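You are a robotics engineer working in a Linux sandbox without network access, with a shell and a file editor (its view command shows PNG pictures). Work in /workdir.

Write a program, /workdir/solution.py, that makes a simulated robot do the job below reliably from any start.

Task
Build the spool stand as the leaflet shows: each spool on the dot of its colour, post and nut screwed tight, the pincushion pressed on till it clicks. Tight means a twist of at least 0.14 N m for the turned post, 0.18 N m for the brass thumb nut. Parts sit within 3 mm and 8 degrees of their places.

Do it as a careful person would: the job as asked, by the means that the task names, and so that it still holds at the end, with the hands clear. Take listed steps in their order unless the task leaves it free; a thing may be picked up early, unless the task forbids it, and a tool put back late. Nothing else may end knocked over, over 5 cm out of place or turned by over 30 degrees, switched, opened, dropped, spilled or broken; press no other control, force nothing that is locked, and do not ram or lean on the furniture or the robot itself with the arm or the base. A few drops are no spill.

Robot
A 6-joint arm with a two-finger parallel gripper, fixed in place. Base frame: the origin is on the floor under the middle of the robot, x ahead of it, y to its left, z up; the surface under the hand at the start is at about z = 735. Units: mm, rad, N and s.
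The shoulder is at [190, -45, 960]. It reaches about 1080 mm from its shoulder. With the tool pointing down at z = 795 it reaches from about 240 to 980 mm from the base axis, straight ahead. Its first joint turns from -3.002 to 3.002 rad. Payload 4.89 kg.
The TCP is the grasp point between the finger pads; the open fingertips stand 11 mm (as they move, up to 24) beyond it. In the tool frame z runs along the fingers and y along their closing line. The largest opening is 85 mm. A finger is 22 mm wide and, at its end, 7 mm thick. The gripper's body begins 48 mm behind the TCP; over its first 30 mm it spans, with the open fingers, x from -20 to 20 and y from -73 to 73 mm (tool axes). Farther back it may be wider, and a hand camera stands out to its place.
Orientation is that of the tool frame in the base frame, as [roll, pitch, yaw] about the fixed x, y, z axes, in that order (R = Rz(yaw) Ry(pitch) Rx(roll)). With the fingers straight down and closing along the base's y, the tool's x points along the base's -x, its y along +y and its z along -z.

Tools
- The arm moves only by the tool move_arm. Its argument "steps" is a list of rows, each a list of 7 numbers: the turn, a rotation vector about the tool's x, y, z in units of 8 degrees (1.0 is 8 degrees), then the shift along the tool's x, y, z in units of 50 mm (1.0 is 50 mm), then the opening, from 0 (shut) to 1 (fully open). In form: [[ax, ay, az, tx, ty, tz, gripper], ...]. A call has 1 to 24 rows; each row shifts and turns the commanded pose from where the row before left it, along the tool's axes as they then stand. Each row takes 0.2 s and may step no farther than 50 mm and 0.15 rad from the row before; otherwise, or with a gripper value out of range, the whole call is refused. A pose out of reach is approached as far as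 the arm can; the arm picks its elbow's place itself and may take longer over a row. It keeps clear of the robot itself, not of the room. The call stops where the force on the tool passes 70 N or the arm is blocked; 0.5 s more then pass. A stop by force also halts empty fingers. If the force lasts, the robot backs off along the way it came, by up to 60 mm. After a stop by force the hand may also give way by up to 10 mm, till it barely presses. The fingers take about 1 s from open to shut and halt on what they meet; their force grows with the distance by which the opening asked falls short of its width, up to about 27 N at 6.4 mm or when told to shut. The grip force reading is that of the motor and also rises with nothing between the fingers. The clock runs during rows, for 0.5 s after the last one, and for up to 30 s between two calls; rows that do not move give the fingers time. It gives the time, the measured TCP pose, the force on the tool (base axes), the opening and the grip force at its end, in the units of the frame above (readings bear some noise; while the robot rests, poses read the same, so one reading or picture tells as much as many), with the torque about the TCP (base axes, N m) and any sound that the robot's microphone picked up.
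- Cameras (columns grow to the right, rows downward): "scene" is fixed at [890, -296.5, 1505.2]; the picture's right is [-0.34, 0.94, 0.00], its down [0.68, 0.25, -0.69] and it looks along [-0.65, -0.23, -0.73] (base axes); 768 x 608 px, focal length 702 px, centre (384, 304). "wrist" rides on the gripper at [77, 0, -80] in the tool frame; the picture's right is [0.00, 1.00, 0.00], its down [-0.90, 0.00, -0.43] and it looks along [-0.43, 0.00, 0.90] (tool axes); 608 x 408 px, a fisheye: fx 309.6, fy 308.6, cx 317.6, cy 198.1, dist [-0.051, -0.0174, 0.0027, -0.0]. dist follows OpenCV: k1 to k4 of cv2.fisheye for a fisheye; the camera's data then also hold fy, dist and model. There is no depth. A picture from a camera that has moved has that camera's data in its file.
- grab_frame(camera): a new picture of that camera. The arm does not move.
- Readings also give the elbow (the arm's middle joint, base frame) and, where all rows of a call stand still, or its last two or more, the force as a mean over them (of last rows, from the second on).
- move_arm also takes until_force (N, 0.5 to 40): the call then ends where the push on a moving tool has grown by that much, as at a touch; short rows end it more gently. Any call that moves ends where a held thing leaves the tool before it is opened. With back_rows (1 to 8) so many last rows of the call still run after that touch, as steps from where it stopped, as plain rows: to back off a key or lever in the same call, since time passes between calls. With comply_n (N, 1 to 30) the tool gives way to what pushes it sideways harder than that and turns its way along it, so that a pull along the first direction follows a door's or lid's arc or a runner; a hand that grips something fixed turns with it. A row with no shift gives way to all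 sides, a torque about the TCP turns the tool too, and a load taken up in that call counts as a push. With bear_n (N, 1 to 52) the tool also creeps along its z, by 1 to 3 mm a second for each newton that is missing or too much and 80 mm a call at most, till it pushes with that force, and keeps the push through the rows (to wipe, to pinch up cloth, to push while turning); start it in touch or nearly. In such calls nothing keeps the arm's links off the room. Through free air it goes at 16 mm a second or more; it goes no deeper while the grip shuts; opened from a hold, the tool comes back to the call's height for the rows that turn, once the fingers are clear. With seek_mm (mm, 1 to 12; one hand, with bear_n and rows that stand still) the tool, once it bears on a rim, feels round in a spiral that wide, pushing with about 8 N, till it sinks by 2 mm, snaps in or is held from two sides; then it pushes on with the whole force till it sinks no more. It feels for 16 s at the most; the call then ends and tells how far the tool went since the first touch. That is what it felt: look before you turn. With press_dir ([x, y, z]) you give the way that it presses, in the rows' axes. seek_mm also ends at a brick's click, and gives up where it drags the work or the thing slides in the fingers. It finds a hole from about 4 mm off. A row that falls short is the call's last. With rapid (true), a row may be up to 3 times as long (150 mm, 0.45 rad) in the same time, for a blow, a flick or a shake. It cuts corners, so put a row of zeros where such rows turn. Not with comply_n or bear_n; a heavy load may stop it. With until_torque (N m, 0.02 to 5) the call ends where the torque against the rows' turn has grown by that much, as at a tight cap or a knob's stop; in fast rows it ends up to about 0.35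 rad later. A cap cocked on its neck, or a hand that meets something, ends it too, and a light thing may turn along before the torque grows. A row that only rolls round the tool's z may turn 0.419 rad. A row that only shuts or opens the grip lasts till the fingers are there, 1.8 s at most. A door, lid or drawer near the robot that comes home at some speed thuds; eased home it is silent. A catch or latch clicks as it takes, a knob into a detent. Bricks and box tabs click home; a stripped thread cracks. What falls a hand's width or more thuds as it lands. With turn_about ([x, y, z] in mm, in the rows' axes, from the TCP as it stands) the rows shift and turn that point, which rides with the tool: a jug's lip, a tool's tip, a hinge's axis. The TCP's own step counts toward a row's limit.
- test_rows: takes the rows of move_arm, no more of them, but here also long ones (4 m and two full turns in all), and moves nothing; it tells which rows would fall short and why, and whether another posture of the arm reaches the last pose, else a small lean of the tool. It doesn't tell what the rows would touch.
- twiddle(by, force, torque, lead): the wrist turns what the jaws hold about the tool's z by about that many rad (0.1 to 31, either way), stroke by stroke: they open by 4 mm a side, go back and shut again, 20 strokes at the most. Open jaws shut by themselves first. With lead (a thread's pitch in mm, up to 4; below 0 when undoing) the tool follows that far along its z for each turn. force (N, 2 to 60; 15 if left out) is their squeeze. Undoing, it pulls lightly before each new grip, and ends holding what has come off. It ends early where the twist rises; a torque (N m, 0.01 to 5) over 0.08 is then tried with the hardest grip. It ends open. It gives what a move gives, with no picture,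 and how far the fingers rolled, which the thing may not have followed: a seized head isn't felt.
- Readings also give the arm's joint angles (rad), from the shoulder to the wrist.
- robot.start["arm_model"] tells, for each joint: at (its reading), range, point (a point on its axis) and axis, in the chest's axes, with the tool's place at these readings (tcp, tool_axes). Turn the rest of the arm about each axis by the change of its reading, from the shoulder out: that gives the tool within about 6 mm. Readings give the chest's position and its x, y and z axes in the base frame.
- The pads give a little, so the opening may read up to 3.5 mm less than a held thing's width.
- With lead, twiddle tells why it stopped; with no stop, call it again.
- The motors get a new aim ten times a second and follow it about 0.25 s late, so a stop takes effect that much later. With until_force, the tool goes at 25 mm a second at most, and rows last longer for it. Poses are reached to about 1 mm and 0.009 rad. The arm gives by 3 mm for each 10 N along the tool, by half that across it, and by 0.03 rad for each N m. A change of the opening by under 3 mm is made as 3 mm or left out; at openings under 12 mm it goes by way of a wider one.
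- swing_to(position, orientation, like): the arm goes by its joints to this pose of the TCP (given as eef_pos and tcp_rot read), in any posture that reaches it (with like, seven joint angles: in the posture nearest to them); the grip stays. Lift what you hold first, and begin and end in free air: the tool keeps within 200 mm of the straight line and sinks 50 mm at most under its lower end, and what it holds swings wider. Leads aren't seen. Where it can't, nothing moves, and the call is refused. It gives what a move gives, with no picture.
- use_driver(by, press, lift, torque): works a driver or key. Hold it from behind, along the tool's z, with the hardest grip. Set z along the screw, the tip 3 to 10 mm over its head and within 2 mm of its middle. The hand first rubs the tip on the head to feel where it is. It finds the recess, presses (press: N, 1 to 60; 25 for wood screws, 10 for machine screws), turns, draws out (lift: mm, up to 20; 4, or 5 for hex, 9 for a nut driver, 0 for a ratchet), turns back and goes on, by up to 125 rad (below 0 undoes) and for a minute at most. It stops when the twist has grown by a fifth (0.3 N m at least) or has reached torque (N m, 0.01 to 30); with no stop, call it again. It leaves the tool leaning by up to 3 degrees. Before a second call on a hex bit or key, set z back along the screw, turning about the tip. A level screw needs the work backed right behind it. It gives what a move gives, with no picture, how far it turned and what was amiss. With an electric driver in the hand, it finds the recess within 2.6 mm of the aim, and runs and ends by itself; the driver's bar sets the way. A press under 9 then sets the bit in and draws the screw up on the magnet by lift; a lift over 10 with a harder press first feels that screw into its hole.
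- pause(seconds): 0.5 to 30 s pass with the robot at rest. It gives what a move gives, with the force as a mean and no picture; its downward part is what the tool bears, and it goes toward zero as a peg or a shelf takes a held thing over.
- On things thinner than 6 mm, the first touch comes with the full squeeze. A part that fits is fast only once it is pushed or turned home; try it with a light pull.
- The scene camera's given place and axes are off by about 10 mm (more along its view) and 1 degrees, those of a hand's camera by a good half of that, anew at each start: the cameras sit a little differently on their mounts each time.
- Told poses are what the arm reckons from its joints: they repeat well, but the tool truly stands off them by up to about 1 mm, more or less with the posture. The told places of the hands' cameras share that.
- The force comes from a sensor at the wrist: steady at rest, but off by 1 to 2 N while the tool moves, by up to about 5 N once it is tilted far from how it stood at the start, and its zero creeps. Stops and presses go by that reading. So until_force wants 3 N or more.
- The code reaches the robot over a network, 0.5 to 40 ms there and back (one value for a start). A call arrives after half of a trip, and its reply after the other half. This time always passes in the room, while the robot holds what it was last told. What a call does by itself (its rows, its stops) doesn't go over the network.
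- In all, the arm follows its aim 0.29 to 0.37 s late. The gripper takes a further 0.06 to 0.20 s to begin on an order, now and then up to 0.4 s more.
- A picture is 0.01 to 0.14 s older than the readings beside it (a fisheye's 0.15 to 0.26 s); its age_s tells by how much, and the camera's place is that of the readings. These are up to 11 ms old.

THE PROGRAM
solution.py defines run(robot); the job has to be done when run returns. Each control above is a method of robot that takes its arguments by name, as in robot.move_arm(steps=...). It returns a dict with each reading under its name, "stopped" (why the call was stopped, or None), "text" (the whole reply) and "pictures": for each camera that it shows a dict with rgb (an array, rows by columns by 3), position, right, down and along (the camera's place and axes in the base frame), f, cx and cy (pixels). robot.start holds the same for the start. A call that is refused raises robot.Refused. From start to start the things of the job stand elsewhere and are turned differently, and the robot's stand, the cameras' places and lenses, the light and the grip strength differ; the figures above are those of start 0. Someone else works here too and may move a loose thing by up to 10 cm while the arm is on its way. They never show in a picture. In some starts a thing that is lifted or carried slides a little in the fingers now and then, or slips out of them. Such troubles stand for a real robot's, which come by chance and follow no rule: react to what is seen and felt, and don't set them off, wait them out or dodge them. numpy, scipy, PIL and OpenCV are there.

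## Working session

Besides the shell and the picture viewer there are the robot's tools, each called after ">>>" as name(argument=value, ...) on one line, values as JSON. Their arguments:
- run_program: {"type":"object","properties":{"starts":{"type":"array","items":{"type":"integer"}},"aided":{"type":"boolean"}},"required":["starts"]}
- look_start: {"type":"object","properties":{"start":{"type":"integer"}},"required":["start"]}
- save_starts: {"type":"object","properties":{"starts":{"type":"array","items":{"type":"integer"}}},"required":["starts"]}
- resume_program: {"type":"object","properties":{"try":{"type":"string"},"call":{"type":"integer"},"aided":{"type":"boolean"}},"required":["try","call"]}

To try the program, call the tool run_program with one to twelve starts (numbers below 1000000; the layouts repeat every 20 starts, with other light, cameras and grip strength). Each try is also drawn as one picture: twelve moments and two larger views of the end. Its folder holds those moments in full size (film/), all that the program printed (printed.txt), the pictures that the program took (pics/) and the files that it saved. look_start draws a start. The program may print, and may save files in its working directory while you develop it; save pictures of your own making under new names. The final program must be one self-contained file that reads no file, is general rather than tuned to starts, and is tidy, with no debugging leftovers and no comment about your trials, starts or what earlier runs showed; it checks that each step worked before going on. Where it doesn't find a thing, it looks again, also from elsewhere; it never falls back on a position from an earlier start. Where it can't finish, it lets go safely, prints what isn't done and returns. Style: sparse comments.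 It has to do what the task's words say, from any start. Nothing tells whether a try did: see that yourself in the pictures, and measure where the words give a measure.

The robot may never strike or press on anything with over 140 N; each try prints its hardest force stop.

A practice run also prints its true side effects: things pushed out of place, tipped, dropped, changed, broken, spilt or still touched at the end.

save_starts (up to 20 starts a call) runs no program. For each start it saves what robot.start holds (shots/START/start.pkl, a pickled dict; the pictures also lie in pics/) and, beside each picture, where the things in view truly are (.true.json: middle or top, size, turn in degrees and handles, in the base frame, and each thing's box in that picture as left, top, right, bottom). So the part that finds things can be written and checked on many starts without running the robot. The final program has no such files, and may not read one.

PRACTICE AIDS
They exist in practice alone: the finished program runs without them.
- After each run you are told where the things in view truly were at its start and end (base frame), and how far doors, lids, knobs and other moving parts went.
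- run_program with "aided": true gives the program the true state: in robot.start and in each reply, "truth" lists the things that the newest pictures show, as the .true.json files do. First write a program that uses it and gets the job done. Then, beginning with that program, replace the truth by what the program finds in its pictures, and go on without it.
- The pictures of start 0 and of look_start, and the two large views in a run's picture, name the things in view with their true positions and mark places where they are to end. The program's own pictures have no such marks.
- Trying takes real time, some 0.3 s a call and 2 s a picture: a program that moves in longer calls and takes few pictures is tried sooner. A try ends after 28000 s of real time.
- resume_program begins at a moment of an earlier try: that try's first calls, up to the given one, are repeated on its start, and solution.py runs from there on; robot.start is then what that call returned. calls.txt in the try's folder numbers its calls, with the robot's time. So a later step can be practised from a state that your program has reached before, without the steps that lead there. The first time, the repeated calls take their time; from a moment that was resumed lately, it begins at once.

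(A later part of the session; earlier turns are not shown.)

```bash
cd /workdir; cat src/d_shape.py src/e_find.py
```

```text
# ---------------------------------------------------------------- the parts

def across(axis):
    first = unit(np.cross(axis, [0.31, 0.83, 0.46]))
    return first, np.cross(axis, first)


class Shape:
    """A turned part. Its profile runs from the underside's middle round to the top's middle,
    as (radius, height, material of the band that starts there)."""

    def __init__(self, name, main, profile):
        self.name = name
        self.corners = np.array([p[:2] for p in profile], float)
        self.materials = [p[2] for p in profile[:-1]]
        self.bands = np.diff(self.corners, axis=0)
        self.normals = unit(self.bands[:, ::-1] * [1, -1])
        self.radius, self.height = self.corners.max(0)
        self.size = np.hypot(self.radius, self.height / 2)
        self.main = main
        bent = (self.normals[1:] * self.normals[:-1]).sum(1) < 0.75
        self.creased = [False] + [b or self.materials[i] != self.materials[i + 1]
                                  for i, b in enumerate(bent)]

    def girth(self, height):
        return np.interp(height, self.corners[:, 1] + 1e-6 * np.arange(len(self.corners)),
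                         self.corners[:, 0], 0, 0)


def spool_shape(colour):
    return Shape(colour + " spool", colour, [
        (0, 0, "hole"), (3.4, 0, "pale"), (14.5, 0, "pale"), (14.5, 3, colour),
        (14.5, 37, "pale"), (14.5, 39.7, "pale"), (3.4, 39.7, "hole"), (0, 39.7)])


SPOOLS = [spool_shape(colour) for colour in DOTS]
POST = Shape("post", "wood", [
    (0, 0, "hole"), (4, 0, "wood"), (15.2, 0, "wood"), (15.2, 10.5, "wood"), (12, 15.5, "wood"),
    (12, 33.5, "wood"), (14.3, 41, "wood"), (14.3, 77, "wood"), (15.2, 79, "wood"),
    (15.2, 85.3, "wood"), (3.8, 85.3, "steel"), (3.8, 120.6, "steel"), (0, 120.6)])
NUT = Shape("nut", "brass", [
    (0, 0, "hole"), (4, 0, "brass"), (11.6, 0, "brass"), (11.6, 11.6, "brass"),
    (13.5, 15, "brass"), (13.5, 35.8, "brass"), (3.7, 35.8, "brass pin"),
    (3.7, 42.2, "brass pin"), (1.5, 45.7, "brass pin"), (0, 45.7)])
TIER = Shape("upper tier", "wood", [
    (0, 0, "sheen"), (55, 0, "sheen"), (55, 6.6, "sheen"), (11.8, 7.8, "sheen"),
    (11.8, 23.8, "sheen"), (4.3, 23.8, "hole"), (0, 23.8)])
BOBBIN = Shape("bobbin", "steel", [
    (0, 0, "hole"), (2.8, 0, "steel"), (10.3, 0, "steel"), (10.3, 11.8, "steel"),
    (2.8, 11.8, "hole"), (0, 11.8)])
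THIMBLE = Shape("thimble", "china", [
    (0, 0, "china"), (9.4, 0, "china"), (9.4, 3, "china"), (7.6, 19.2, "china"),
    (5.1, 23.4, "china"), (0, 23.4)])
CUSHION = Shape("pincushion", "cloth", [
    (0, 0, "wood"), (23, 0, "wood"), (23, 11.7, "cloth"), (24.1, 18, "cloth"), (23.5, 24, "cloth"),
    (20.3, 30, "cloth"), (16.6, 35, "cloth"), (8, 38.9, "cloth"), (0, 39.7)])


@lru_cache
def cylinder(radius, height):
    return Shape("cylinder", "wood", [
        (0, 0, "wood"), (radius, 0, "wood"), (radius, height, "wood"), (0, height)])


class Body:
    """A shape at a place: base is the middle of its underside."""

    def __init__(self, shape, base, axis=UP):
        self.shape, self.base, self.axis = shape, np.array(base, float), np.array(axis, float)

    def at(self, height):
        return self.base + height * self.axis

    @property
    def middle(self):
        return self.at(self.shape.height / 2)

    @property
    def lying(self):
        return self.axis[2] < 0.5

    def within(self, place, axes):
        """This body in the given frame's coordinates."""
        return Body(self.shape, (self.base - place) @ axes, self.axis @ axes)

    def carried(self, place, axes):
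        return Body(self.shape, place + axes @ self.base, axes @ self.axis)

    def balls(self):
        """Balls of no size on the body's rims."""
        angle = np.arange(12)[:, None] * PI / 6
        out = np.c_[np.cos(angle), np.sin(angle)] @ across(self.axis)
        points = np.concatenate([self.at(h) + r * out for r, h in self.shape.corners[1:-1]])
        return np.c_[points, np.zeros(len(points))]

    def moved(self, shift=0.0, axes=np.eye(3)):
        """This body shifted, and turned about its middle."""
        axis = axes @ self.axis
        return Body(self.shape, self.middle + shift - axis * self.shape.height / 2, axis)

    def polar(self, points):
        offset = points - self.base
        height = offset @ self.axis
        return np.sqrt(np.maximum((offset * offset).sum(-1) - height ** 2, 0)), height

    def distance(self, points):
        """From points to the body's surface, below zero inside it."""
        radius, height = self.polar(points)
        q = np.stack([radius, height], -1)[..., None, :] - self.shape.corners[:-1]
        bands = self.shape.bands
        share = np.clip((q * bands).sum(-1) / (bands * bands).sum(-1), 0, 1)
        gap = norm(q - share[..., None] * bands).min(-1)
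        return np.where(radius < self.shape.girth(height), -gap, gap)

    def hides(self, points, eye):
        """Which of the points lie behind this body as seen from the eye."""
        sight = unit(eye - points)
        nearest = ((self.middle - points) * sight).sum(-1)
        steps = np.maximum(nearest[:, None] + np.linspace(-1, 1, 28) * self.shape.size, 1.5)
        radius, height = self.polar(points[:, None] + steps[..., None] * sight[:, None])
        return ((radius < self.shape.girth(height) - 0.3) & (height > 0.3)
                & (height < self.shape.height - 0.3)).any(1)

    def outline(self, eye, spacing):
        """Points and tangents of the edges that an eye would see."""
        shape, axis = self.shape, self.axis
        first, second = across(axis)
        points, tangents = [], []
        for i in range(1, len(shape.bands)):
            radius, height = shape.corners[i]
            count = int(2 * PI * max(radius, 7) / spacing)
            angle = np.arange(count)[:, None] * 2 * PI / count
            out = np.cos(angle) * first + np.sin(angle) * second
            ring = self.at(height) + radius * out
            sight = unit(eye - ring)
            facing = np.array([((r * out + h * axis) * sight).sum(1)
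                               for r, h in shape.normals[i - 1:i + 1]])
            hollow = shape.normals[i - 1] @ shape.bands[i] > 1e-6
            if hollow:
                keep = (facing.min(0) > 0.1) & shape.creased[i]
            else:
                keep = (facing.max(0) > 0) & ((facing.min(0) < 0) | shape.creased[i])
            points.append(ring[keep])
            tangents.append(np.cross(axis, out)[keep])
        eye_radius, eye_height = self.polar(eye)
        toward = unit(eye - self.at(eye_height))
        for corner, band, (r, h) in zip(shape.corners, shape.bands, shape.normals):
            cosine = (corner[0] * r - (eye_height - corner[1]) * h) / (eye_radius * r + 1e-9)
            if r > 0.1 and abs(cosine) < 0.8:
                count = max(round(norm(band) / spacing), 1)
                along = corner + (np.arange(count)[:, None] + 0.5) / count * band
                for sine in np.sqrt(1 - cosine ** 2) * np.array([1, -1]):
                    out = cosine * toward + sine * np.cross(axis, toward)
                    points.append(self.base + along @ [out, axis])
                    tangents.append(np.tile(unit(band @ [out, axis]), (count, 1)))
        points, tangents = np.concatenate(points), np.concatenate(tangents)
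        keep = ~self.hides(points, eye)
        return points[keep], tangents[keep]

    def surface(self, eye, spacing):
        """Points that an eye would see, by material."""
        shape, axis = self.shape, self.axis
        first, second = across(axis)
        patches = {}
        for corner, band, (r, h), material in zip(shape.corners, shape.bands, shape.normals,
                                                  shape.materials):
            if norm(band) < 4 and material != "hole":
                continue
            count = max(int(norm(band) * (2 * corner[0] + band[0]) * PI / spacing ** 2), 10)
            share = 0.15 + 0.7 * (np.arange(count)[:, None] + 0.5) / count
            radius, height = (corner + share * band).T
            angle = np.arange(count)[:, None] * 2.4
            out = np.cos(angle) * first + np.sin(angle) * second
            points = self.at(height[:, None]) + radius[:, None] * out * (material != "hole" or 0.5)
            points = points[((r * out + h * axis) * unit(eye - points)).sum(1) > 0.3]
            patches.setdefault(material, []).append(points[~self.hides(points, eye)])
        return {material: np.concatenate(points) for material, points in patches.items()}


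def edge_key(view, points, tangents):
    """What View.grain reads where an edge runs along these tangents."""
    x, y = np.moveaxis(unit(view.pixel(points + 0.1 * tangents) - view.pixel(points)), -1, 0)
    return np.stack([y * y - x * x, -2 * x * y], -1)


def edge_match(view, points, tangents, blur=0):
    """How well the picture's edges run along these outlines, from -1 to 1."""
    grain = pick(view.grain(blur), view.pixel(points))
    return (grain * edge_key(view, points, tangents)).sum(-1).mean(-1)


def unhidden(points, view, body, others):
    keep = np.ones(len(points), bool)
    sight = unit(view.place - body.middle)
    for other in others:
        offset = other.middle - body.middle
        reach = body.shape.size + other.shape.size
        if other is not body and norm(offset - max(offset @ sight, 0) * sight) < reach:
            keep &= ~other.hides(points, view.place)
    return keep


def settle(outline, views, shifts, turns, centre, reaches, stiffness=0.05):
    """Slides and turns an outline onto the pictures' edges. Returns the shift and the turn."""
    shift, axes = np.zeros(3), np.eye(3)
    for reach in reaches:
        rates, errors, weights = [], [], []
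        for view in views:
            points, tangents = outline(view, shift, axes)
            if len(points) < 3:
                continue
            uv = view.pixel(points)
            found, normal, contrast = view.edges(points, tangents, reach)
            aligned = (pick(view.grain(), found) * edge_key(view, points, tangents)).sum(1)
            motions = list(shifts) + [np.cross(t, points - centre - shift) / 30 for t in turns]
            rates.append(np.stack([((view.pixel(points + 0.1 * m) - uv) * normal).sum(1) * 10
                                   for m in motions], -1))
            errors.append(((found - uv) * normal).sum(1))
            weights.append(np.clip(contrast / 0.12, 0, 1) * np.clip(aligned, 0, 1))
        if not rates:
            break
        rates, errors, weights = map(np.concatenate, (rates, errors, weights))
        step = np.zeros(rates.shape[1])
        for scale in reach * np.array([1, 0.5, 0.3, 0.25]):
            weighted = rates.T * weights / (1 + ((errors - rates @ step) / scale) ** 2) ** 2
            step = np.linalg.solve(weighted @ rates + stiffness * np.eye(len(step)),
                                   weighted @ errors)
        shift = shift + step[:len(shifts)] @ np.reshape(shifts, (-1, 3))
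        axes = turn(step[len(shifts):] @ np.reshape(turns, (-1, 3)) / 30) @ axes
    return shift, axes


def refine(body, views, shifts, turns=(), others=(), reaches=(3, 2, 1.5)):
    def outline(view, shift, axes):
        points, tangents = body.moved(shift, axes).outline(view.place, 1.5)
        keep = unhidden(points, view, body, others)
        return points[keep], tangents[keep]

    return body.moved(*settle(outline, views, shifts, turns, body.middle, reaches))


# ---------------------------------------------------------------- finding parts

FLAT = np.eye(3)[:2]


def agreement(body, views, shifts, others=(), blur=0.0):
    """How well the pictures bear out the body at each shift, by edges and by colours: 0 to 1."""
    sums = {}

    def add(key, values, shown):
        total, count = sums.get(key, (0, 0))
        sums[key] = total + (values * shown).sum(1), count + shown.sum(1)

    spacing = max(body.shape.size / 7, 2.5)
    for view in views:
        scale = view.focal[0] / norm(view.place - body.middle)
        points, tangents = body.outline(view.place, spacing)
        keep = unhidden(points, view, body, others)
        uv = view.pixel(points[keep] + shifts[:, None])
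        grain = pick(view.grain(min(int(blur * scale), 4)), uv)
        add("edge", (grain * edge_key(view, points[keep], tangents[keep])).sum(-1), view.shows(uv))
        for material, points in body.surface(view.place, 1.6 * spacing).items():
            uv = view.pixel(points[unhidden(points, view, body, others)] + shifts[:, None])
            add(material, pick(view.likeness(material, scale), uv), view.shows(uv))
    total, count = sums.pop("edge")
    score = np.clip(total / (count + 10), 0.01, 1)
    for material, (total, count) in sums.items():
        like = (total + 1) / (count + 2)
        score = score * np.minimum(like / 0.6, 1) ** (0.3 if material == "steel" else 0.7)
    return score


def lattice(directions, span, step):
    ticks = np.arange(-round(span / step), round(span / step) + 1) * step
    return np.stack(np.meshgrid(*[ticks] * len(directions)), -1).reshape(-1, len(directions)) @ directions


def locate(body, views, span, shifts=FLAT, spin=None, angle=0.0, others=()):
    """The best fit near the body, within span along the shifts and angle about spin: (score, body)."""
    step = np.clip(span / 7, 1, 5.5)
    while True:
        tried = []
        swing = 1.3 * step / body.shape.size
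        for turned in lattice(np.eye(1), angle, swing)[:, 0] if angle else [0.0]:
            trial = body.moved(axes=turn(spin * turned)) if angle else body
            offsets = lattice(shifts, span, step)
            scores = agreement(trial, views, offsets, others, 0.4 * step)
            tried.append((scores.max(), trial.moved(offsets[scores.argmax()])))
        body = max(tried, key=lambda t: t[0])[1]
        if step < 1.6:
            break
        span, angle, step = 1.3 * step, angle and swing, step / 2.2
    body = refine(body, views, shifts, [spin] if angle else [], others)
    return agreement(body, views, np.zeros((1, 3)), others)[0], body


def best_views(views, point, count):
    good = [v for v in views if v.shows(v.pixel(point + lattice(FLAT, 8, 8))).all()]
    return sorted(good, key=lambda v: norm(v.place - point))[:count]


def leads(views, material, height, size, centre, span, count):
    """Places where the pictures agree on a patch of the material of about this size."""
    cell = min(size / 1.5, 4.0)
    side = 2 * round(span / cell) + 1
    places = (np.array([*centre[:2], height]) + lattice(FLAT, span, cell)).reshape(side, side, 3)
    total, weight = 0, 0.3
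    for view in views:
        uv = view.pixel(places)
        share = view.shows(uv) * ((view.place[2] - height) / norm(places - view.place)) ** 3
        like = view.likeness(material, view.focal[0] / (view.place[2] - height))
        total, weight = total + share * pick(like, uv), weight + share
    mean = total / weight
    blob = (ndimage.gaussian_filter(mean, 0.6 * size / cell)
            - ndimage.gaussian_filter(mean, 1.5 * size / cell))
    peaks = (blob == ndimage.maximum_filter(blob, int(2 * size / cell) + 5)) & (blob > 0.015)
    return places[peaks][np.argsort(-blob[peaks])][:count]


def resting(shape, place, level, direction=None):
    """The shape standing at a place, or lying there with its top toward the direction."""
    if direction is None:
        return Body(shape, [*place[:2], level])
    axis = heading(direction)
    return Body(shape, [*place[:2], level + shape.radius] - axis * shape.height / 2, axis)


def search(shape, lying, views, level, centre, span, others=(), count=8):
    """All fits of the shape on a level surface, best first."""
    height = shape.radius if lying else shape.height * (0.3 if shape is TIER else 0.5)
    count *= 3 if shape is BOBBIN else 1
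    places = [(place, 10 + 0.45 * shape.size) for place in
              leads(views, shape.main, level + height, shape.radius, centre, span, count)]
    if "hole" in shape.materials[-1] and not lying:
        places += [(place, 5) for place in
                   leads(views, "hole", level + shape.height, 3, centre, span, 3 * count)]
    fits = []
    for place, slack in places:
        seen = best_views(views, place, 4)
        if seen and all(body.distance(place) > 0 for body in [*others, *(f[1] for f in fits if f[0] > 0.4)]):
            start = resting(shape, place, level, 0.0 if lying else None)
            fits.append(locate(start, seen, slack, FLAT, UP, PI * lying, others))
    return sorted(fits, key=lambda fit: -fit[0])
```

```bash
cd /workdir; cat src/f_arm.py src/g_ground.py src/h_stand.py
```

```text
# ---------------------------------------------------------------- the arm

EASY = np.array([400.0, -450.0])  # the arm reaches here however the hand is turned


def pose_of(place, yaw, tilt=0.0, roll=0.0):
    return np.array([*place, yaw, tilt, roll], float)


def raised(pose, height):
    return pose + [0, 0, height, 0, 0, 0]


class Arm:
    """Moves the hand between poses and knows which poses the joints allow."""

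    def __init__(self, robot):
        self.robot, self.reading = robot, robot.start
        self.opening, self.barred = 85.0, []
        model = robot.start["arm_model"]
        chest, origin = np.array(robot.start["chest axes"]).T, robot.start["chest position"]
        self.used = [i for i, (low, high) in enumerate(model["range"]) if high > low]
        self.rest, self.limits = (np.array(model[k])[self.used] for k in ("at", "range"))
        self.pivots = np.array(model["point"])[self.used] @ chest.T + origin
        self.shafts = np.array(model["axis"])[self.used] @ chest.T
        self.tool = chest @ model["tcp"] + origin, chest @ np.array(model["tool_axes"]).T
        self.sync()

    def measured(self):
        roll, pitch, yaw = self.reading["tcp_rot"]
        axes = turn([0, 0, yaw]) @ turn([0, pitch, 0]) @ turn([roll, 0, 0])
        return np.array(self.reading["eef_pos"], float), axes

    def sync(self, frame=None):
        self.place, self.axes = frame or self.measured()
        joints, axes = self.reading["joint angles"], self.axes
        about = joints[0] - joints[-1]
        yaw = about + wrap(np.arctan2(-axes[0, 1], axes[1, 1]) - about)
        self.pose = pose_of(self.place, yaw, np.arctan2(axes[2, 0], -axes[2, 2]),
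                            np.arcsin(axes[2, 1]))

    def chain(self, joints):
        axes, shift, pivots, shafts = np.eye(3), np.zeros(3), [], []
        for pivot, shaft, angle in zip(self.pivots, self.shafts, joints - self.rest):
            pivots.append(axes @ pivot + shift)
            shafts.append(axes @ shaft)
            step = turn(shaft * angle)
            shift, axes = shift + axes @ (pivot - step @ pivot), axes @ step
        return axes @ self.tool[0] + shift, axes @ self.tool[1], np.array(pivots), np.array(shafts)

    def posture(self, pose):
        """The joint angles at this pose, or None if it is out of reach."""
        if any(norm(pose[:2] - other[:2]) < 25 and norm(pose[3:] - other[3:]) < 0.1
               for other in self.barred):
            return None
        now, then = pose[:2] - self.pivots[0, :2], self.tool[0][:2] - self.pivots[0, :2]
        joints = self.rest.copy()
        joints[0] += wrap(np.arctan2(now[1], now[0]) - np.arctan2(then[1], then[0]))
        joints[-1] = joints[0] - pose[3]
        if abs(joints[-1]) > 3.8:
            return None
        goal = hand_axes(*pose[3:])
        for _ in range(25):
            place, axes, pivots, shafts = self.chain(joints)
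            error = np.r_[pose[:3] - place, 200 * axes @ turn_between(axes, goal)]
            if error @ error < 4:
                spare = np.minimum(joints - self.limits[:, 0], self.limits[:, 1] - joints)
                return joints if spare.min() > 0.05 and spare[2] > 0.25 else None
            jacobian = np.c_[np.cross(shafts, place - pivots), 200 * shafts].T
            step = np.linalg.solve(jacobian.T @ jacobian + 25 * np.eye(6), jacobian.T @ error)
            joints += step * min(1, 0.5 / np.abs(step).max())
        return None

    def strain(self, pose):
        """A cost that grows as the arm swings toward the robot's mast; infinite out of reach."""
        joints = self.posture(pose)
        past = np.inf if joints is None else -1.845 - joints[0] - 0.4 * max(joints[1] - 0.4, 0)
        return 1000 * max(past, 0) if past < 0.14 else np.inf

    def nearest(self, pose, strain=0.0):
        """The pose, drawn in as far as is needed to reach it."""
        pose = pose.copy()
        while self.strain(pose) > strain and norm(EASY - pose[:2]) > 10:
            pose[:2] += 8 * unit(EASY - pose[:2])
        return pose

    def rows(self, goal, step, swing=0.13):
        start, rows = self.pose, []
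        count = int(max(norm((goal - start)[:3]) / step, norm((goal - start)[3:]) / swing)) + 1
        for i in range(1, count + 1):
            pose = start + (goal - start) * i / count
            axes = hand_axes(*pose[3:])
            rows.append([*turn_between(self.axes, axes) / np.radians(8),
                         *(pose[:3] - self.place) @ self.axes / 50, self.opening / 85])
            self.place, self.axes, self.pose = pose[:3], axes, pose
        return [[float(v) for v in row] for row in rows]

    def manages(self, goals):
        """Whether the arm can go through these poses; close to the mast the robot is asked."""
        if all(self.strain(goal) == 0 for goal in goals):
            return True
        probe = copy.copy(self)
        goals = [pose_of([*EASY, NOMINAL_TABLE + 250], goals[0][3]), *goals]
        rows = [row for goal in goals for row in probe.rows(goal, 500, 1.5)]
        return "fall short" not in self.robot.test_rows(steps=rows)["text"]

    def move(self, *goals, step=40.0, **guards):
        """Go through the poses. Returns why the arm stopped short, or None."""
        rows = [row for goal in goals for row in self.rows(np.asarray(goal, float), step)]
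        for i in range(0, len(rows), 24):
            self.reading = self.robot.move_arm(steps=rows[i:i + 24], **guards)
            short = "out of reach" in self.reading["text"] and "out of reach"
            if self.reading["stopped"] or short:
                self.sync()
                return self.reading["stopped"] or short
        return None

    def grip(self, opening):
        self.opening = float(np.clip(opening, 0, 85))
        self.reading = self.robot.move_arm(steps=[[0.0] * 6 + [self.opening / 85]])
        return self.width

    def feel_round(self):
        """Bears down lightly and spirals till the held part sinks onto its pin."""
        self.reading = self.robot.move_arm(steps=[[0.0] * 7] * 2, bear_n=8, seek_mm=4)
        self.sync()
        return self.reading["stopped"]

    def wait(self, seconds=0.5):
        self.reading = self.robot.pause(seconds=seconds)

    @property
    def width(self):
        return self.reading["gripper_width"]


# ---------------------------------------------------------------- the table

def signed_distance(mask):
    return ndimage.distance_transform_edt(~mask) - ndimage.distance_transform_edt(mask)


class Ground:
    """The table from above: where it is bare and where other things stand on it.

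    Pale things are leaflets, which rise from their edge by SLOPE up to PEAK. Anything else
    counts as at least BLOCK high.
    """
    CELL, SPAN = 5.0, 600.0
    SLOPE, PEAK, BLOCK = 1.8, 275.0, 145.0

    def __init__(self, views, centre, level, bodies):
        self.level, side = level, 2 * round(self.SPAN / self.CELL) + 1
        places = np.array([*centre[:2], level]) + lattice(FLAT, self.SPAN, self.CELL)
        self.places = places = places.reshape(side, side, 3)
        votes, pale, weight = 0, 0, 0.01
        for view in views:
            uv = view.pixel(places)
            share = view.shows(uv) * ((view.place[2] - level) / norm(places - view.place)) ** 3
            white = view.likeness("steel", 1) + view.likeness("pale", 1) > 0.4
            plain = (norm(view.tint - [0.02, -0.04]) < 0.15) | white & (view.raw.max(-1) > 222)
            plain &= cv2.GaussianBlur(norm(view.grain()), (0, 0), 2.5) < 0.3
            for body in bodies:
                near = norm(places - body.middle) < body.shape.size + 3 * body.shape.height
                share[near] *= ~body.hides(places[near], view.place)
            votes, weight = votes + share * pick(plain.astype(np.float32), uv), weight + share
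            pale = pale + share * pick(white.astype(np.float32), uv)
        bare = votes / weight > 0.45
        for body in bodies:
            bare |= body.distance(places + body.shape.radius * UP * body.lying) < 14
        labels, _ = ndimage.label(signed_distance(bare) < -3)
        bare = signed_distance(labels == labels[side // 2, side // 2]) <= 3
        top = cv2.fillConvexPoly(np.zeros(bare.shape, np.uint8),
                                 cv2.convexHull(np.argwhere(bare.T).astype(np.int32)), 1) > 0
        labels, _ = ndimage.label(signed_distance(signed_distance(top & ~bare) < -4) <= 4)
        taken = (labels > 0) & (np.bincount(labels.ravel()) * self.CELL ** 2 > 5000)[labels]
        # Past the table's edge there is air, except behind something that stands at that edge.
        inward = ndimage.distance_transform_edt(signed_distance(top) > -6, return_indices=True)[1]
        taken = (taken | taken[inward[0], inward[1]]) & ~bare
        blocks = taken & (ndimage.gaussian_filter(taken * (pale / weight - 0.3), 8) < 0)
        self.to_blocks = (signed_distance(blocks) * self.CELL).astype(np.float32)
        self.to_things = (signed_distance(taken) * self.CELL).astype(np.float32)
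        self.to_rim = (-signed_distance(top & ~taken) * self.CELL).astype(np.float32)

    def cells(self, points):
        return (points[..., :2] - self.places[0, 0, :2]) / self.CELL

    def room(self, points):
        """How far the points are from the nearest place that is not bare table."""
        return pick(self.to_rim, self.cells(points))

    def distance(self, points):
        cells, up = self.cells(points), points[..., 2] - self.level
        side = pick(self.to_things, cells)
        slant = (up - 20 + self.SLOPE * side) / np.hypot(1, self.SLOPE)
        return np.minimum(np.maximum(np.maximum(side, slant), up - self.PEAK),
                          np.maximum(pick(self.to_blocks, cells), up - self.BLOCK))

# ---------------------------------------------------------------- the stand

TIER_RING, TIER_SEAT, FIFTH = 41.75, 85.5, 2 * PI / 5


def pin_direction(base, views, about, span, pins=range(5), others=()):
    """Where the tier's first pin points, by the lack of blue in brass: (contrast, direction)."""
    angles = about + np.linspace(-span, span, 2 * int(span / 0.004) + 1)
    feet = base + TIER_RING * heading(angles[:, None] + FIFTH * np.array(pins))
    points = (feet[:, :, None] + np.linspace(10, 20, 6)[:, None] * UP).reshape(len(angles), -1, 3)
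    total, count = 0, 2
    for view in views:
        ridge, uv = view.yellow_lines(base, 0.6, 3), view.pixel(points)
        shown = view.shows(uv)
        for other in others:
            for row in (0, -1):
                shown &= ~other.hides(points[row], view.place)
        total, count = total + (pick(ridge, uv) * shown).sum(1), count + shown.sum(1)
    contrast = total / count
    return contrast.max(), angles[contrast.argmax()]


def seam_direction(cushion, view):
    """Where one of the pincushion's eight seams points."""
    rings = np.linspace(CUSHION.corners[4:7], CUSHION.corners[5:8], 3, False).reshape(-1, 2)
    angles = np.tile(np.arange(192) * PI / 96, len(rings))
    radius, height = np.repeat(rings, 192, 0).T[..., None]
    points = cushion.at(height) + radius * heading(angles)
    uv = view.pixel(points)
    seams = np.maximum(pick(view.yellow_lines(cushion.middle, 0.4, 1.2), uv), 0)
    seams *= view.shows(uv) & ~cushion.hides(points, view.place)
    return np.angle(seams @ np.exp(8j * angles)) / 8


class Slot:
    """A part's place on a pin. Heights count from the foot's top: of the pin's tip, and of the
    part's underside where it first rests and where it ends."""

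    def __init__(self, shape, ring, angle, tip, seat, rest=None):
        self.shape, self.ring, self.angle = shape, ring, angle
        self.tip, self.seat, self.rest = tip, seat, rest or seat
        self.upper = seat > TIER_SEAT
        self.height, self.done = None, False

    @property
    def filled(self):
        return self.height is not None


class Stand:
    """The foot and what has been built on it; twist is the tier's turn from the red dot."""

    def __init__(self, foot):
        self.centre, self.red, self.twist = np.array(foot[:3]), foot[3], 0.0
        self.tier = Slot(TIER, 0, 0, 120.8, TIER_SEAT)
        self.slots = [
            Slot(POST, 0, 0, 10.8, 0, rest=5.3),
            *(Slot(shape, DOT_RING, k * PI / 3, 32.3, 0.2) for k, shape in enumerate(SPOOLS)),
            self.tier,
            Slot(NUT, 0, 0, 120.8, 109.3, rest=117),
            *(Slot(BOBBIN if k < 4 else THIMBLE, TIER_RING, k * FIFTH, 110.5, 93.3)
              for k in range(5)),
            Slot(CUSHION, 0, 0, 155.3, 145.3, rest=146.3)]

    def direction(self, slot):
        return self.red + slot.angle + self.twist * slot.upper

    def point(self, slot, height):
        return self.centre + slot.ring * heading(self.direction(slot)) + height * UP

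    def body(self, slot):
        return Body(slot.shape, self.point(slot, slot.height))

    def foot(self):
        return Body(cylinder(FOOT_RADIUS, FOOT_TOP), self.centre - FOOT_TOP * UP)

    def bodies(self):
        return [self.foot()] + [self.body(slot) for slot in self.slots if slot.filled]

    def bare_pins(self):
        return [Body(cylinder(4, slot.tip - slot.seat), self.point(slot, slot.seat))
                for slot in self.slots
                if not slot.filled and (slot.ring or slot.shape is POST)
                and (self.tier.filled or not slot.upper)]

    def landmarks(self, view, others):
        """The edges of the uppermost level that this picture can show."""
        if self.tier.filled:
            points, tangents = self.body(self.tier).outline(view.place, 1.5)
        else:
            points, tangents = dot_outlines(np.r_[self.centre, self.red])
        keep = view.shows(view.pixel(points))
        for body in [*self.bodies(), *others]:
            keep &= ~body.hides(points, view.place)
        return points[keep], tangents[keep]

    def sight(self, view, others=()):
        """Corrects the stand's place by a picture. False if it is not where it was."""
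        points, tangents = self.landmarks(view, others)
        if len(points) < 70:
            return True
        offsets = lattice(FLAT, 10, 1)
        offset = offsets[edge_match(view, points + offsets[:, None], tangents, 1).argmax()]

        def outline(_, shift, axes):
            return self.centre + offset + shift + (points - self.centre) @ axes.T, tangents @ axes.T

        shift, axes = settle(outline, [view], np.eye(3), [] if self.tier.filled else [UP],
                             self.centre + offset, (3, 3, 2, 1.5))
        self.match = edge_match(view, *outline(view, shift, axes))
        shift += offset
        if self.match < (0.3 if norm(shift) < 2.5 else 0.52) or abs(shift[2]) > 4:
            return False
        self.centre, self.red = self.centre + shift, self.red + np.arctan2(axes[1, 0], axes[0, 0])
        if self.tier.filled:
            self.sight_pins(view, 0.06, others)
        return True

    def seek(self, views):
        """Finds the stand anew by the foot's rim, and its turn by the colours on it."""
        score, foot = locate(self.foot(), views, 120)
        if score < 0.15 or self.tier.filled and norm(foot.base[:2] - self.centre[:2]) < 5:
            return
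        self.centre[:2], reds, votes = foot.base[:2], self.red + np.linspace(-PI, PI, 180), 0
        for view in views:
            for slot in self.slots[1:7]:
                places = self.centre + DOT_RING * heading(reds + slot.angle)
                if slot.filled:
                    toward = unit((view.place - places) * [1, 1, 0])
                    places += slot.shape.radius * toward + 12 * UP
                uv = view.pixel(places[:, None] + lattice(FLAT, 10, 5))
                votes += (pick(view.likeness(slot.shape.main, 1), uv) * view.shows(uv)).sum(1)
        self.red = reds[ndimage.gaussian_filter1d(votes, 3, mode="wrap").argmax()]
        if self.tier.filled:
            self.sight_pins(views[-1], 0.25)

    def sight_pins(self, view, span, others=()):
        pins = [round(slot.angle / FIFTH) for slot in self.slots
                if slot.ring == TIER_RING and not slot.filled]
        if pins:
            contrast, direction = pin_direction(self.point(self.tier, TIER_SEAT), [view],
                                                self.red + self.twist, span, pins,
                                                [*self.bodies(), *others])
            if contrast > 0.2:
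                self.twist = direction - self.red
```

```bash
cd /workdir; cat src/i_room.py
```

```text
# ---------------------------------------------------------------- planning

YAWS = np.arange(-17, 9) * PI / 12
TABLE_SPAN, SURE, HOVER = 440.0, 0.33, 55.0
# Where a standing part is gripped: at which height, and how far the fingertips reach past it.
GRIPS = {POST: (75, 12), NUT: (24, 12), TIER: (17, 6.5), BOBBIN: (7, 5), THIMBLE: (14, 8),
         CUSHION: (10, 7.5), **dict.fromkeys(SPOOLS, (28, 11.5))}
LYING_GRIPS = {POST: 55, NUT: 23, BOBBIN: 6, THIMBLE: 11, **dict.fromkeys(SPOOLS, 22)}
REVERSIBLE = {BOBBIN, *SPOOLS}


def grip_width(shape):
    return 2 * float(shape.girth(GRIPS[shape][0]))


def upright_tilt(held):
    """The hand's tilt at which the held part stands upright."""
    return np.arctan2(held.axis[0], -held.axis[2])


def pose_holding(held, base, yaw, tilt):
    return pose_of(base - hand_axes(yaw, tilt) @ held.base, yaw, tilt)


def kept_above(pose, level, *openings):
    """The pose, raised if the fingers would touch a surface at this level."""
    fingers = np.concatenate([cloud for opening in openings for cloud in finger_points(opening, 50)])
    return raised(pose, max(level + 2 - pose[2] - (fingers @ hand_axes(*pose[3:])[2]).min(), 0))


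class Room:
    """What stands on the table, and which hand poses keep clear of it."""

    def __init__(self, arm, stand, views):
        self.arm, self.stand = arm, stand
        self.level = stand.centre[2] - FOOT_TOP
        self.loose, self.sure, self.refuted, self.ground = [], set(), [], None
        self.take_stock(views, stand.centre, TABLE_SPAN)
        self.ground = Ground(views, stand.centre, self.level, self.bodies())
        self.loose = [body for body in self.loose if self.on_table(body)]

    def bodies(self, without=None):
        return self.stand.bodies() + [body for body in self.loose if body is not without]

    def obstacles(self, without=None):
        pins = [Body(cylinder(TIER_RING + 2, 25), body.base) for body in self.loose
                if body.shape is TIER and body is not without]
        return self.bodies(without) + self.stand.bare_pins() + pins

    def missing(self, shape):
        return (sum(slot.shape is shape and not slot.filled for slot in self.stand.slots)
                - sum(body.shape is shape for body in self.loose))

    def on_table(self, body):
        """False for the likenesses of parts that the leaflet shows."""
        return self.ground is None or self.ground.room(body.middle) > -20

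    def plausible(self, score, body):
        refuted = any(other.shape is body.shape and norm(other.middle - body.middle) < 5
                      for other in self.refuted)
        return (score > (SURE if refuted else 0.17) and self.on_table(body)
                and all(other.distance(body.middle) > 5 for other in self.bodies()))

    def note(self, body, sure=True):
        self.loose.append(body)
        if sure:
            self.sure.add(body)

    def refute(self, body):
        self.loose.remove(body)
        self.refuted.append(body)

    def take_stock(self, views, centre, span, level=None):
        """Brings the list of loose parts up to date with the pictures."""
        for body in list(self.loose):
            seen = best_views(views, body.middle, 4)
            if (len(seen) > 1 and norm((body.middle - centre)[:2]) < span
                    and locate(body, seen, 4, others=self.bodies(body))[0] < 0.08):
                self.loose.remove(body)
        for shape in sorted(GRIPS, key=lambda shape: -shape.size):
            fits = []
            for lying in (True, False) if shape in (POST, NUT) else (False, True):
                sure = sum(fit[0] > SURE and self.plausible(*fit) for fit in fits)
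                if sure < self.missing(shape) and (shape in LYING_GRIPS or not lying):
                    fits += search(shape, lying, views, level or self.level, centre, span,
                                   self.bodies())
            for score, body in sorted(fits, key=lambda fit: -fit[0]):
                if self.missing(shape) > 0 and self.plausible(score, body):
                    self.note(body, score > SURE)

    def gaps(self, pose, opening, obstacles, held=None):
        """How far the arm stays from the table, the things that belong there, and each obstacle."""
        balls = hand_balls(round(opening))
        if held:
            balls = np.r_[balls, held.balls()]
        points, radii = pose[:3] + balls[:, :3] @ hand_axes(*pose[3:]).T, balls[:, 3]
        joints = self.arm.posture(pose)
        if joints is not None:
            pivots = self.arm.chain(joints)[2]
            links = np.linspace(pivots[2:-1], pivots[3:], 6).reshape(-1, 3)
            points, radii = np.r_[points, links], np.r_[radii, np.full(len(links), 58)]
        gaps = [(points[:, 2] - radii).min() - self.level,
                (self.ground.distance(points) - radii).min()]
        for body in obstacles:
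            near = norm(points - body.middle) - radii < body.shape.size + 30
            if near.any():
                gaps.append((body.distance(points[near]) - radii[near]).min())
        return np.array(gaps)

    def crowding(self, pose, opening, obstacles, rise=50):
        """A cost for coming straight down to this pose: 0 with room all round."""
        above = raised(pose, rise)
        strain = max(self.arm.strain(pose), self.arm.strain(above))
        if strain == np.inf:
            return strain
        gaps = np.r_[self.gaps(pose, opening, obstacles), self.gaps(above, opening, obstacles)[2:]]
        return (strain + (np.maximum(10 - gaps[1:], 0) ** 2).sum()
                + 100 * np.clip(1.5 - gaps, 0, None).sum())

    def level_under(self, body):
        return body.middle[2] - body.shape.radius if body.lying else body.base[2]

    def grasps(self, body):
        """Ways to take the part: (penalty, (yaw, tilt, roll), height of the grip, bite)."""
        shape = body.shape
        if not body.lying:
            return [(100 * abs(tilt), (yaw, tilt, 0), *GRIPS[shape])
                    for yaw in YAWS for tilt in (0, 0.3, -0.3)]
        height, toward = LYING_GRIPS[shape], np.arctan2(body.axis[1], body.axis[0])
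        ends = (0, 1) if shape in REVERSIBLE else (0,)
        # Taken at a slant, a lying part can be stood up; taken otherwise it is only moved.
        slant = PI / 4 if shape in (POST, NUT) else 1.0
        heights = (height, 35, 72, 20) if shape is POST else (height,)
        return ([(0, (toward + k * PI, slant, 0), height, 6.5)
                 for k in range(-3, 3) if k % 2 in ends]
                + [(150 + 50 * abs(tilt) + 150 * abs(roll) + 2 * abs(h - height),
                    (toward + k * PI, tilt, roll), h, 8)
                   for k in range(-2, 3) for h in heights
                   for tilt in (0, 0.4, -0.4, 0.7) for roll in (0, 0.2, -0.2, 0.35, -0.35)])

    def best_grasp(self, body):
        """The cheapest way to take the part: (cost, pose, opening)."""
        obstacles, width = self.obstacles(body), grip_width(body.shape)
        best = (np.inf, None, None)
        for penalty, angles, height, bite in sorted(self.grasps(body)):
            place = body.at(height) - hand_axes(*angles)[:, 2] * (fingertip(width) - bite)
            for spare in (16, 9):
                cost = penalty + 2 * abs(angles[0] - self.arm.pose[3]) + 6 * (16 - spare)
                if cost < best[0]:
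                    pose = kept_above(pose_of(place, *angles), self.level_under(body),
                                      width, width + spare)
                    cost += self.crowding(pose, width + spare, obstacles)
                if cost < best[0]:
                    best = (cost, pose, width + spare)
        return best

    def feasible_grasp(self, body):
        """The best grasp that the arm manages: (pose, opening)."""
        while True:
            _, pose, opening = self.best_grasp(body)
            if pose is None:
                self.arm.barred.clear()
                self.refute(body)
                raise Trouble(f"the {body.shape.name} is out of reach")
            above = self.route(raised(pose, HOVER), opening, None)[-1]
            if self.arm.manages([above, raised(pose, HOVER), pose]):
                return pose, opening
            self.arm.barred.append(pose)

    def best_placing(self, slot, held, yaws):
        """The yaw for putting the part on: clear of the rest, with the camera on the outside."""
        obstacles, inward = self.obstacles(), self.stand.direction(slot) + PI

        def cost(yaw):
            pose = pose_holding(held, self.stand.point(slot, slot.rest), yaw, upright_tilt(held))
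            view = 30 * (1 - np.cos(yaw - inward)) if slot.ring else 3 * abs(yaw + 1.2)
            return view + self.crowding(pose, grip_width(slot.shape) + 10, obstacles, 70)

        return min((cost(yaw), yaw) for yaw in yaws)

    def free_place(self, held, tilt):
        """A pose for putting the held part down on bare table, where it is easy to take again."""
        shape, obstacles = held.shape, self.obstacles()
        spots = self.stand.centre - FOOT_TOP * UP + lattice(FLAT, 320, 20)
        space = np.min([self.ground.room(spots) - 25]
                       + [body.distance(spots + 10 * UP) for body in obstacles], 0)
        worth = np.minimum(space, shape.size + 45) - 0.04 * norm(spots - self.arm.place)
        best = (np.inf, None)
        for _ in range(6):
            spot, lack = spots[worth.argmax()], -3 * worth.max()
            worth[norm(spots - spot) < 50] = -np.inf
            for yaw in YAWS[::2]:
                axis = hand_axes(yaw, tilt) @ held.axis
                body = resting(shape, spot, self.level,
                               np.arctan2(axis[1], axis[0]) if abs(axis[2]) < 0.5 else None)
                pose = kept_above(pose_holding(held, body.base, yaw, tilt), self.level,
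                                  self.arm.width)
                cost = (lack + 3 * abs(yaw - self.arm.pose[3])
                        + self.crowding(pose, self.arm.width + 14, obstacles))
                if cost < best[0] and body.lying:
                    cost += self.best_grasp(body)[0]
                if cost < best[0]:
                    best = (cost, pose, body)
        if best[1] is None:
            raise Trouble("there is no free place on the table")
        return best[1:]

    def route(self, goal, opening, held):
        """Poses from above the hand to above the goal, high enough to pass over everything."""
        start, obstacles = self.arm.pose, self.obstacles()
        change = goal - start
        count = int(max(norm(change[:2]) / 30, norm(change[3:]) / 0.125)) + 2
        strain = min(max(self.arm.strain(start), self.arm.strain(goal)), 200) + 10
        path = np.linspace(start, goal, count)
        for pose in path:
            pose[:] = self.arm.nearest(pose, strain)
            while (self.gaps(pose, opening, obstacles, held).min() < 20
                   and pose[2] < self.level + 360):
                pose[:] = self.arm.nearest(raised(pose, 10), strain)
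        steps = np.abs(np.arange(count)[:, None] - np.arange(count))
        heights = (path[:, 2] - 25 * np.maximum(steps - 1, 0)).max(1)
        path[:, 2] = np.minimum(np.maximum.accumulate(heights),
                                np.maximum.accumulate(heights[::-1])[::-1])
        return [self.arm.nearest(pose, strain) for pose in path]
```

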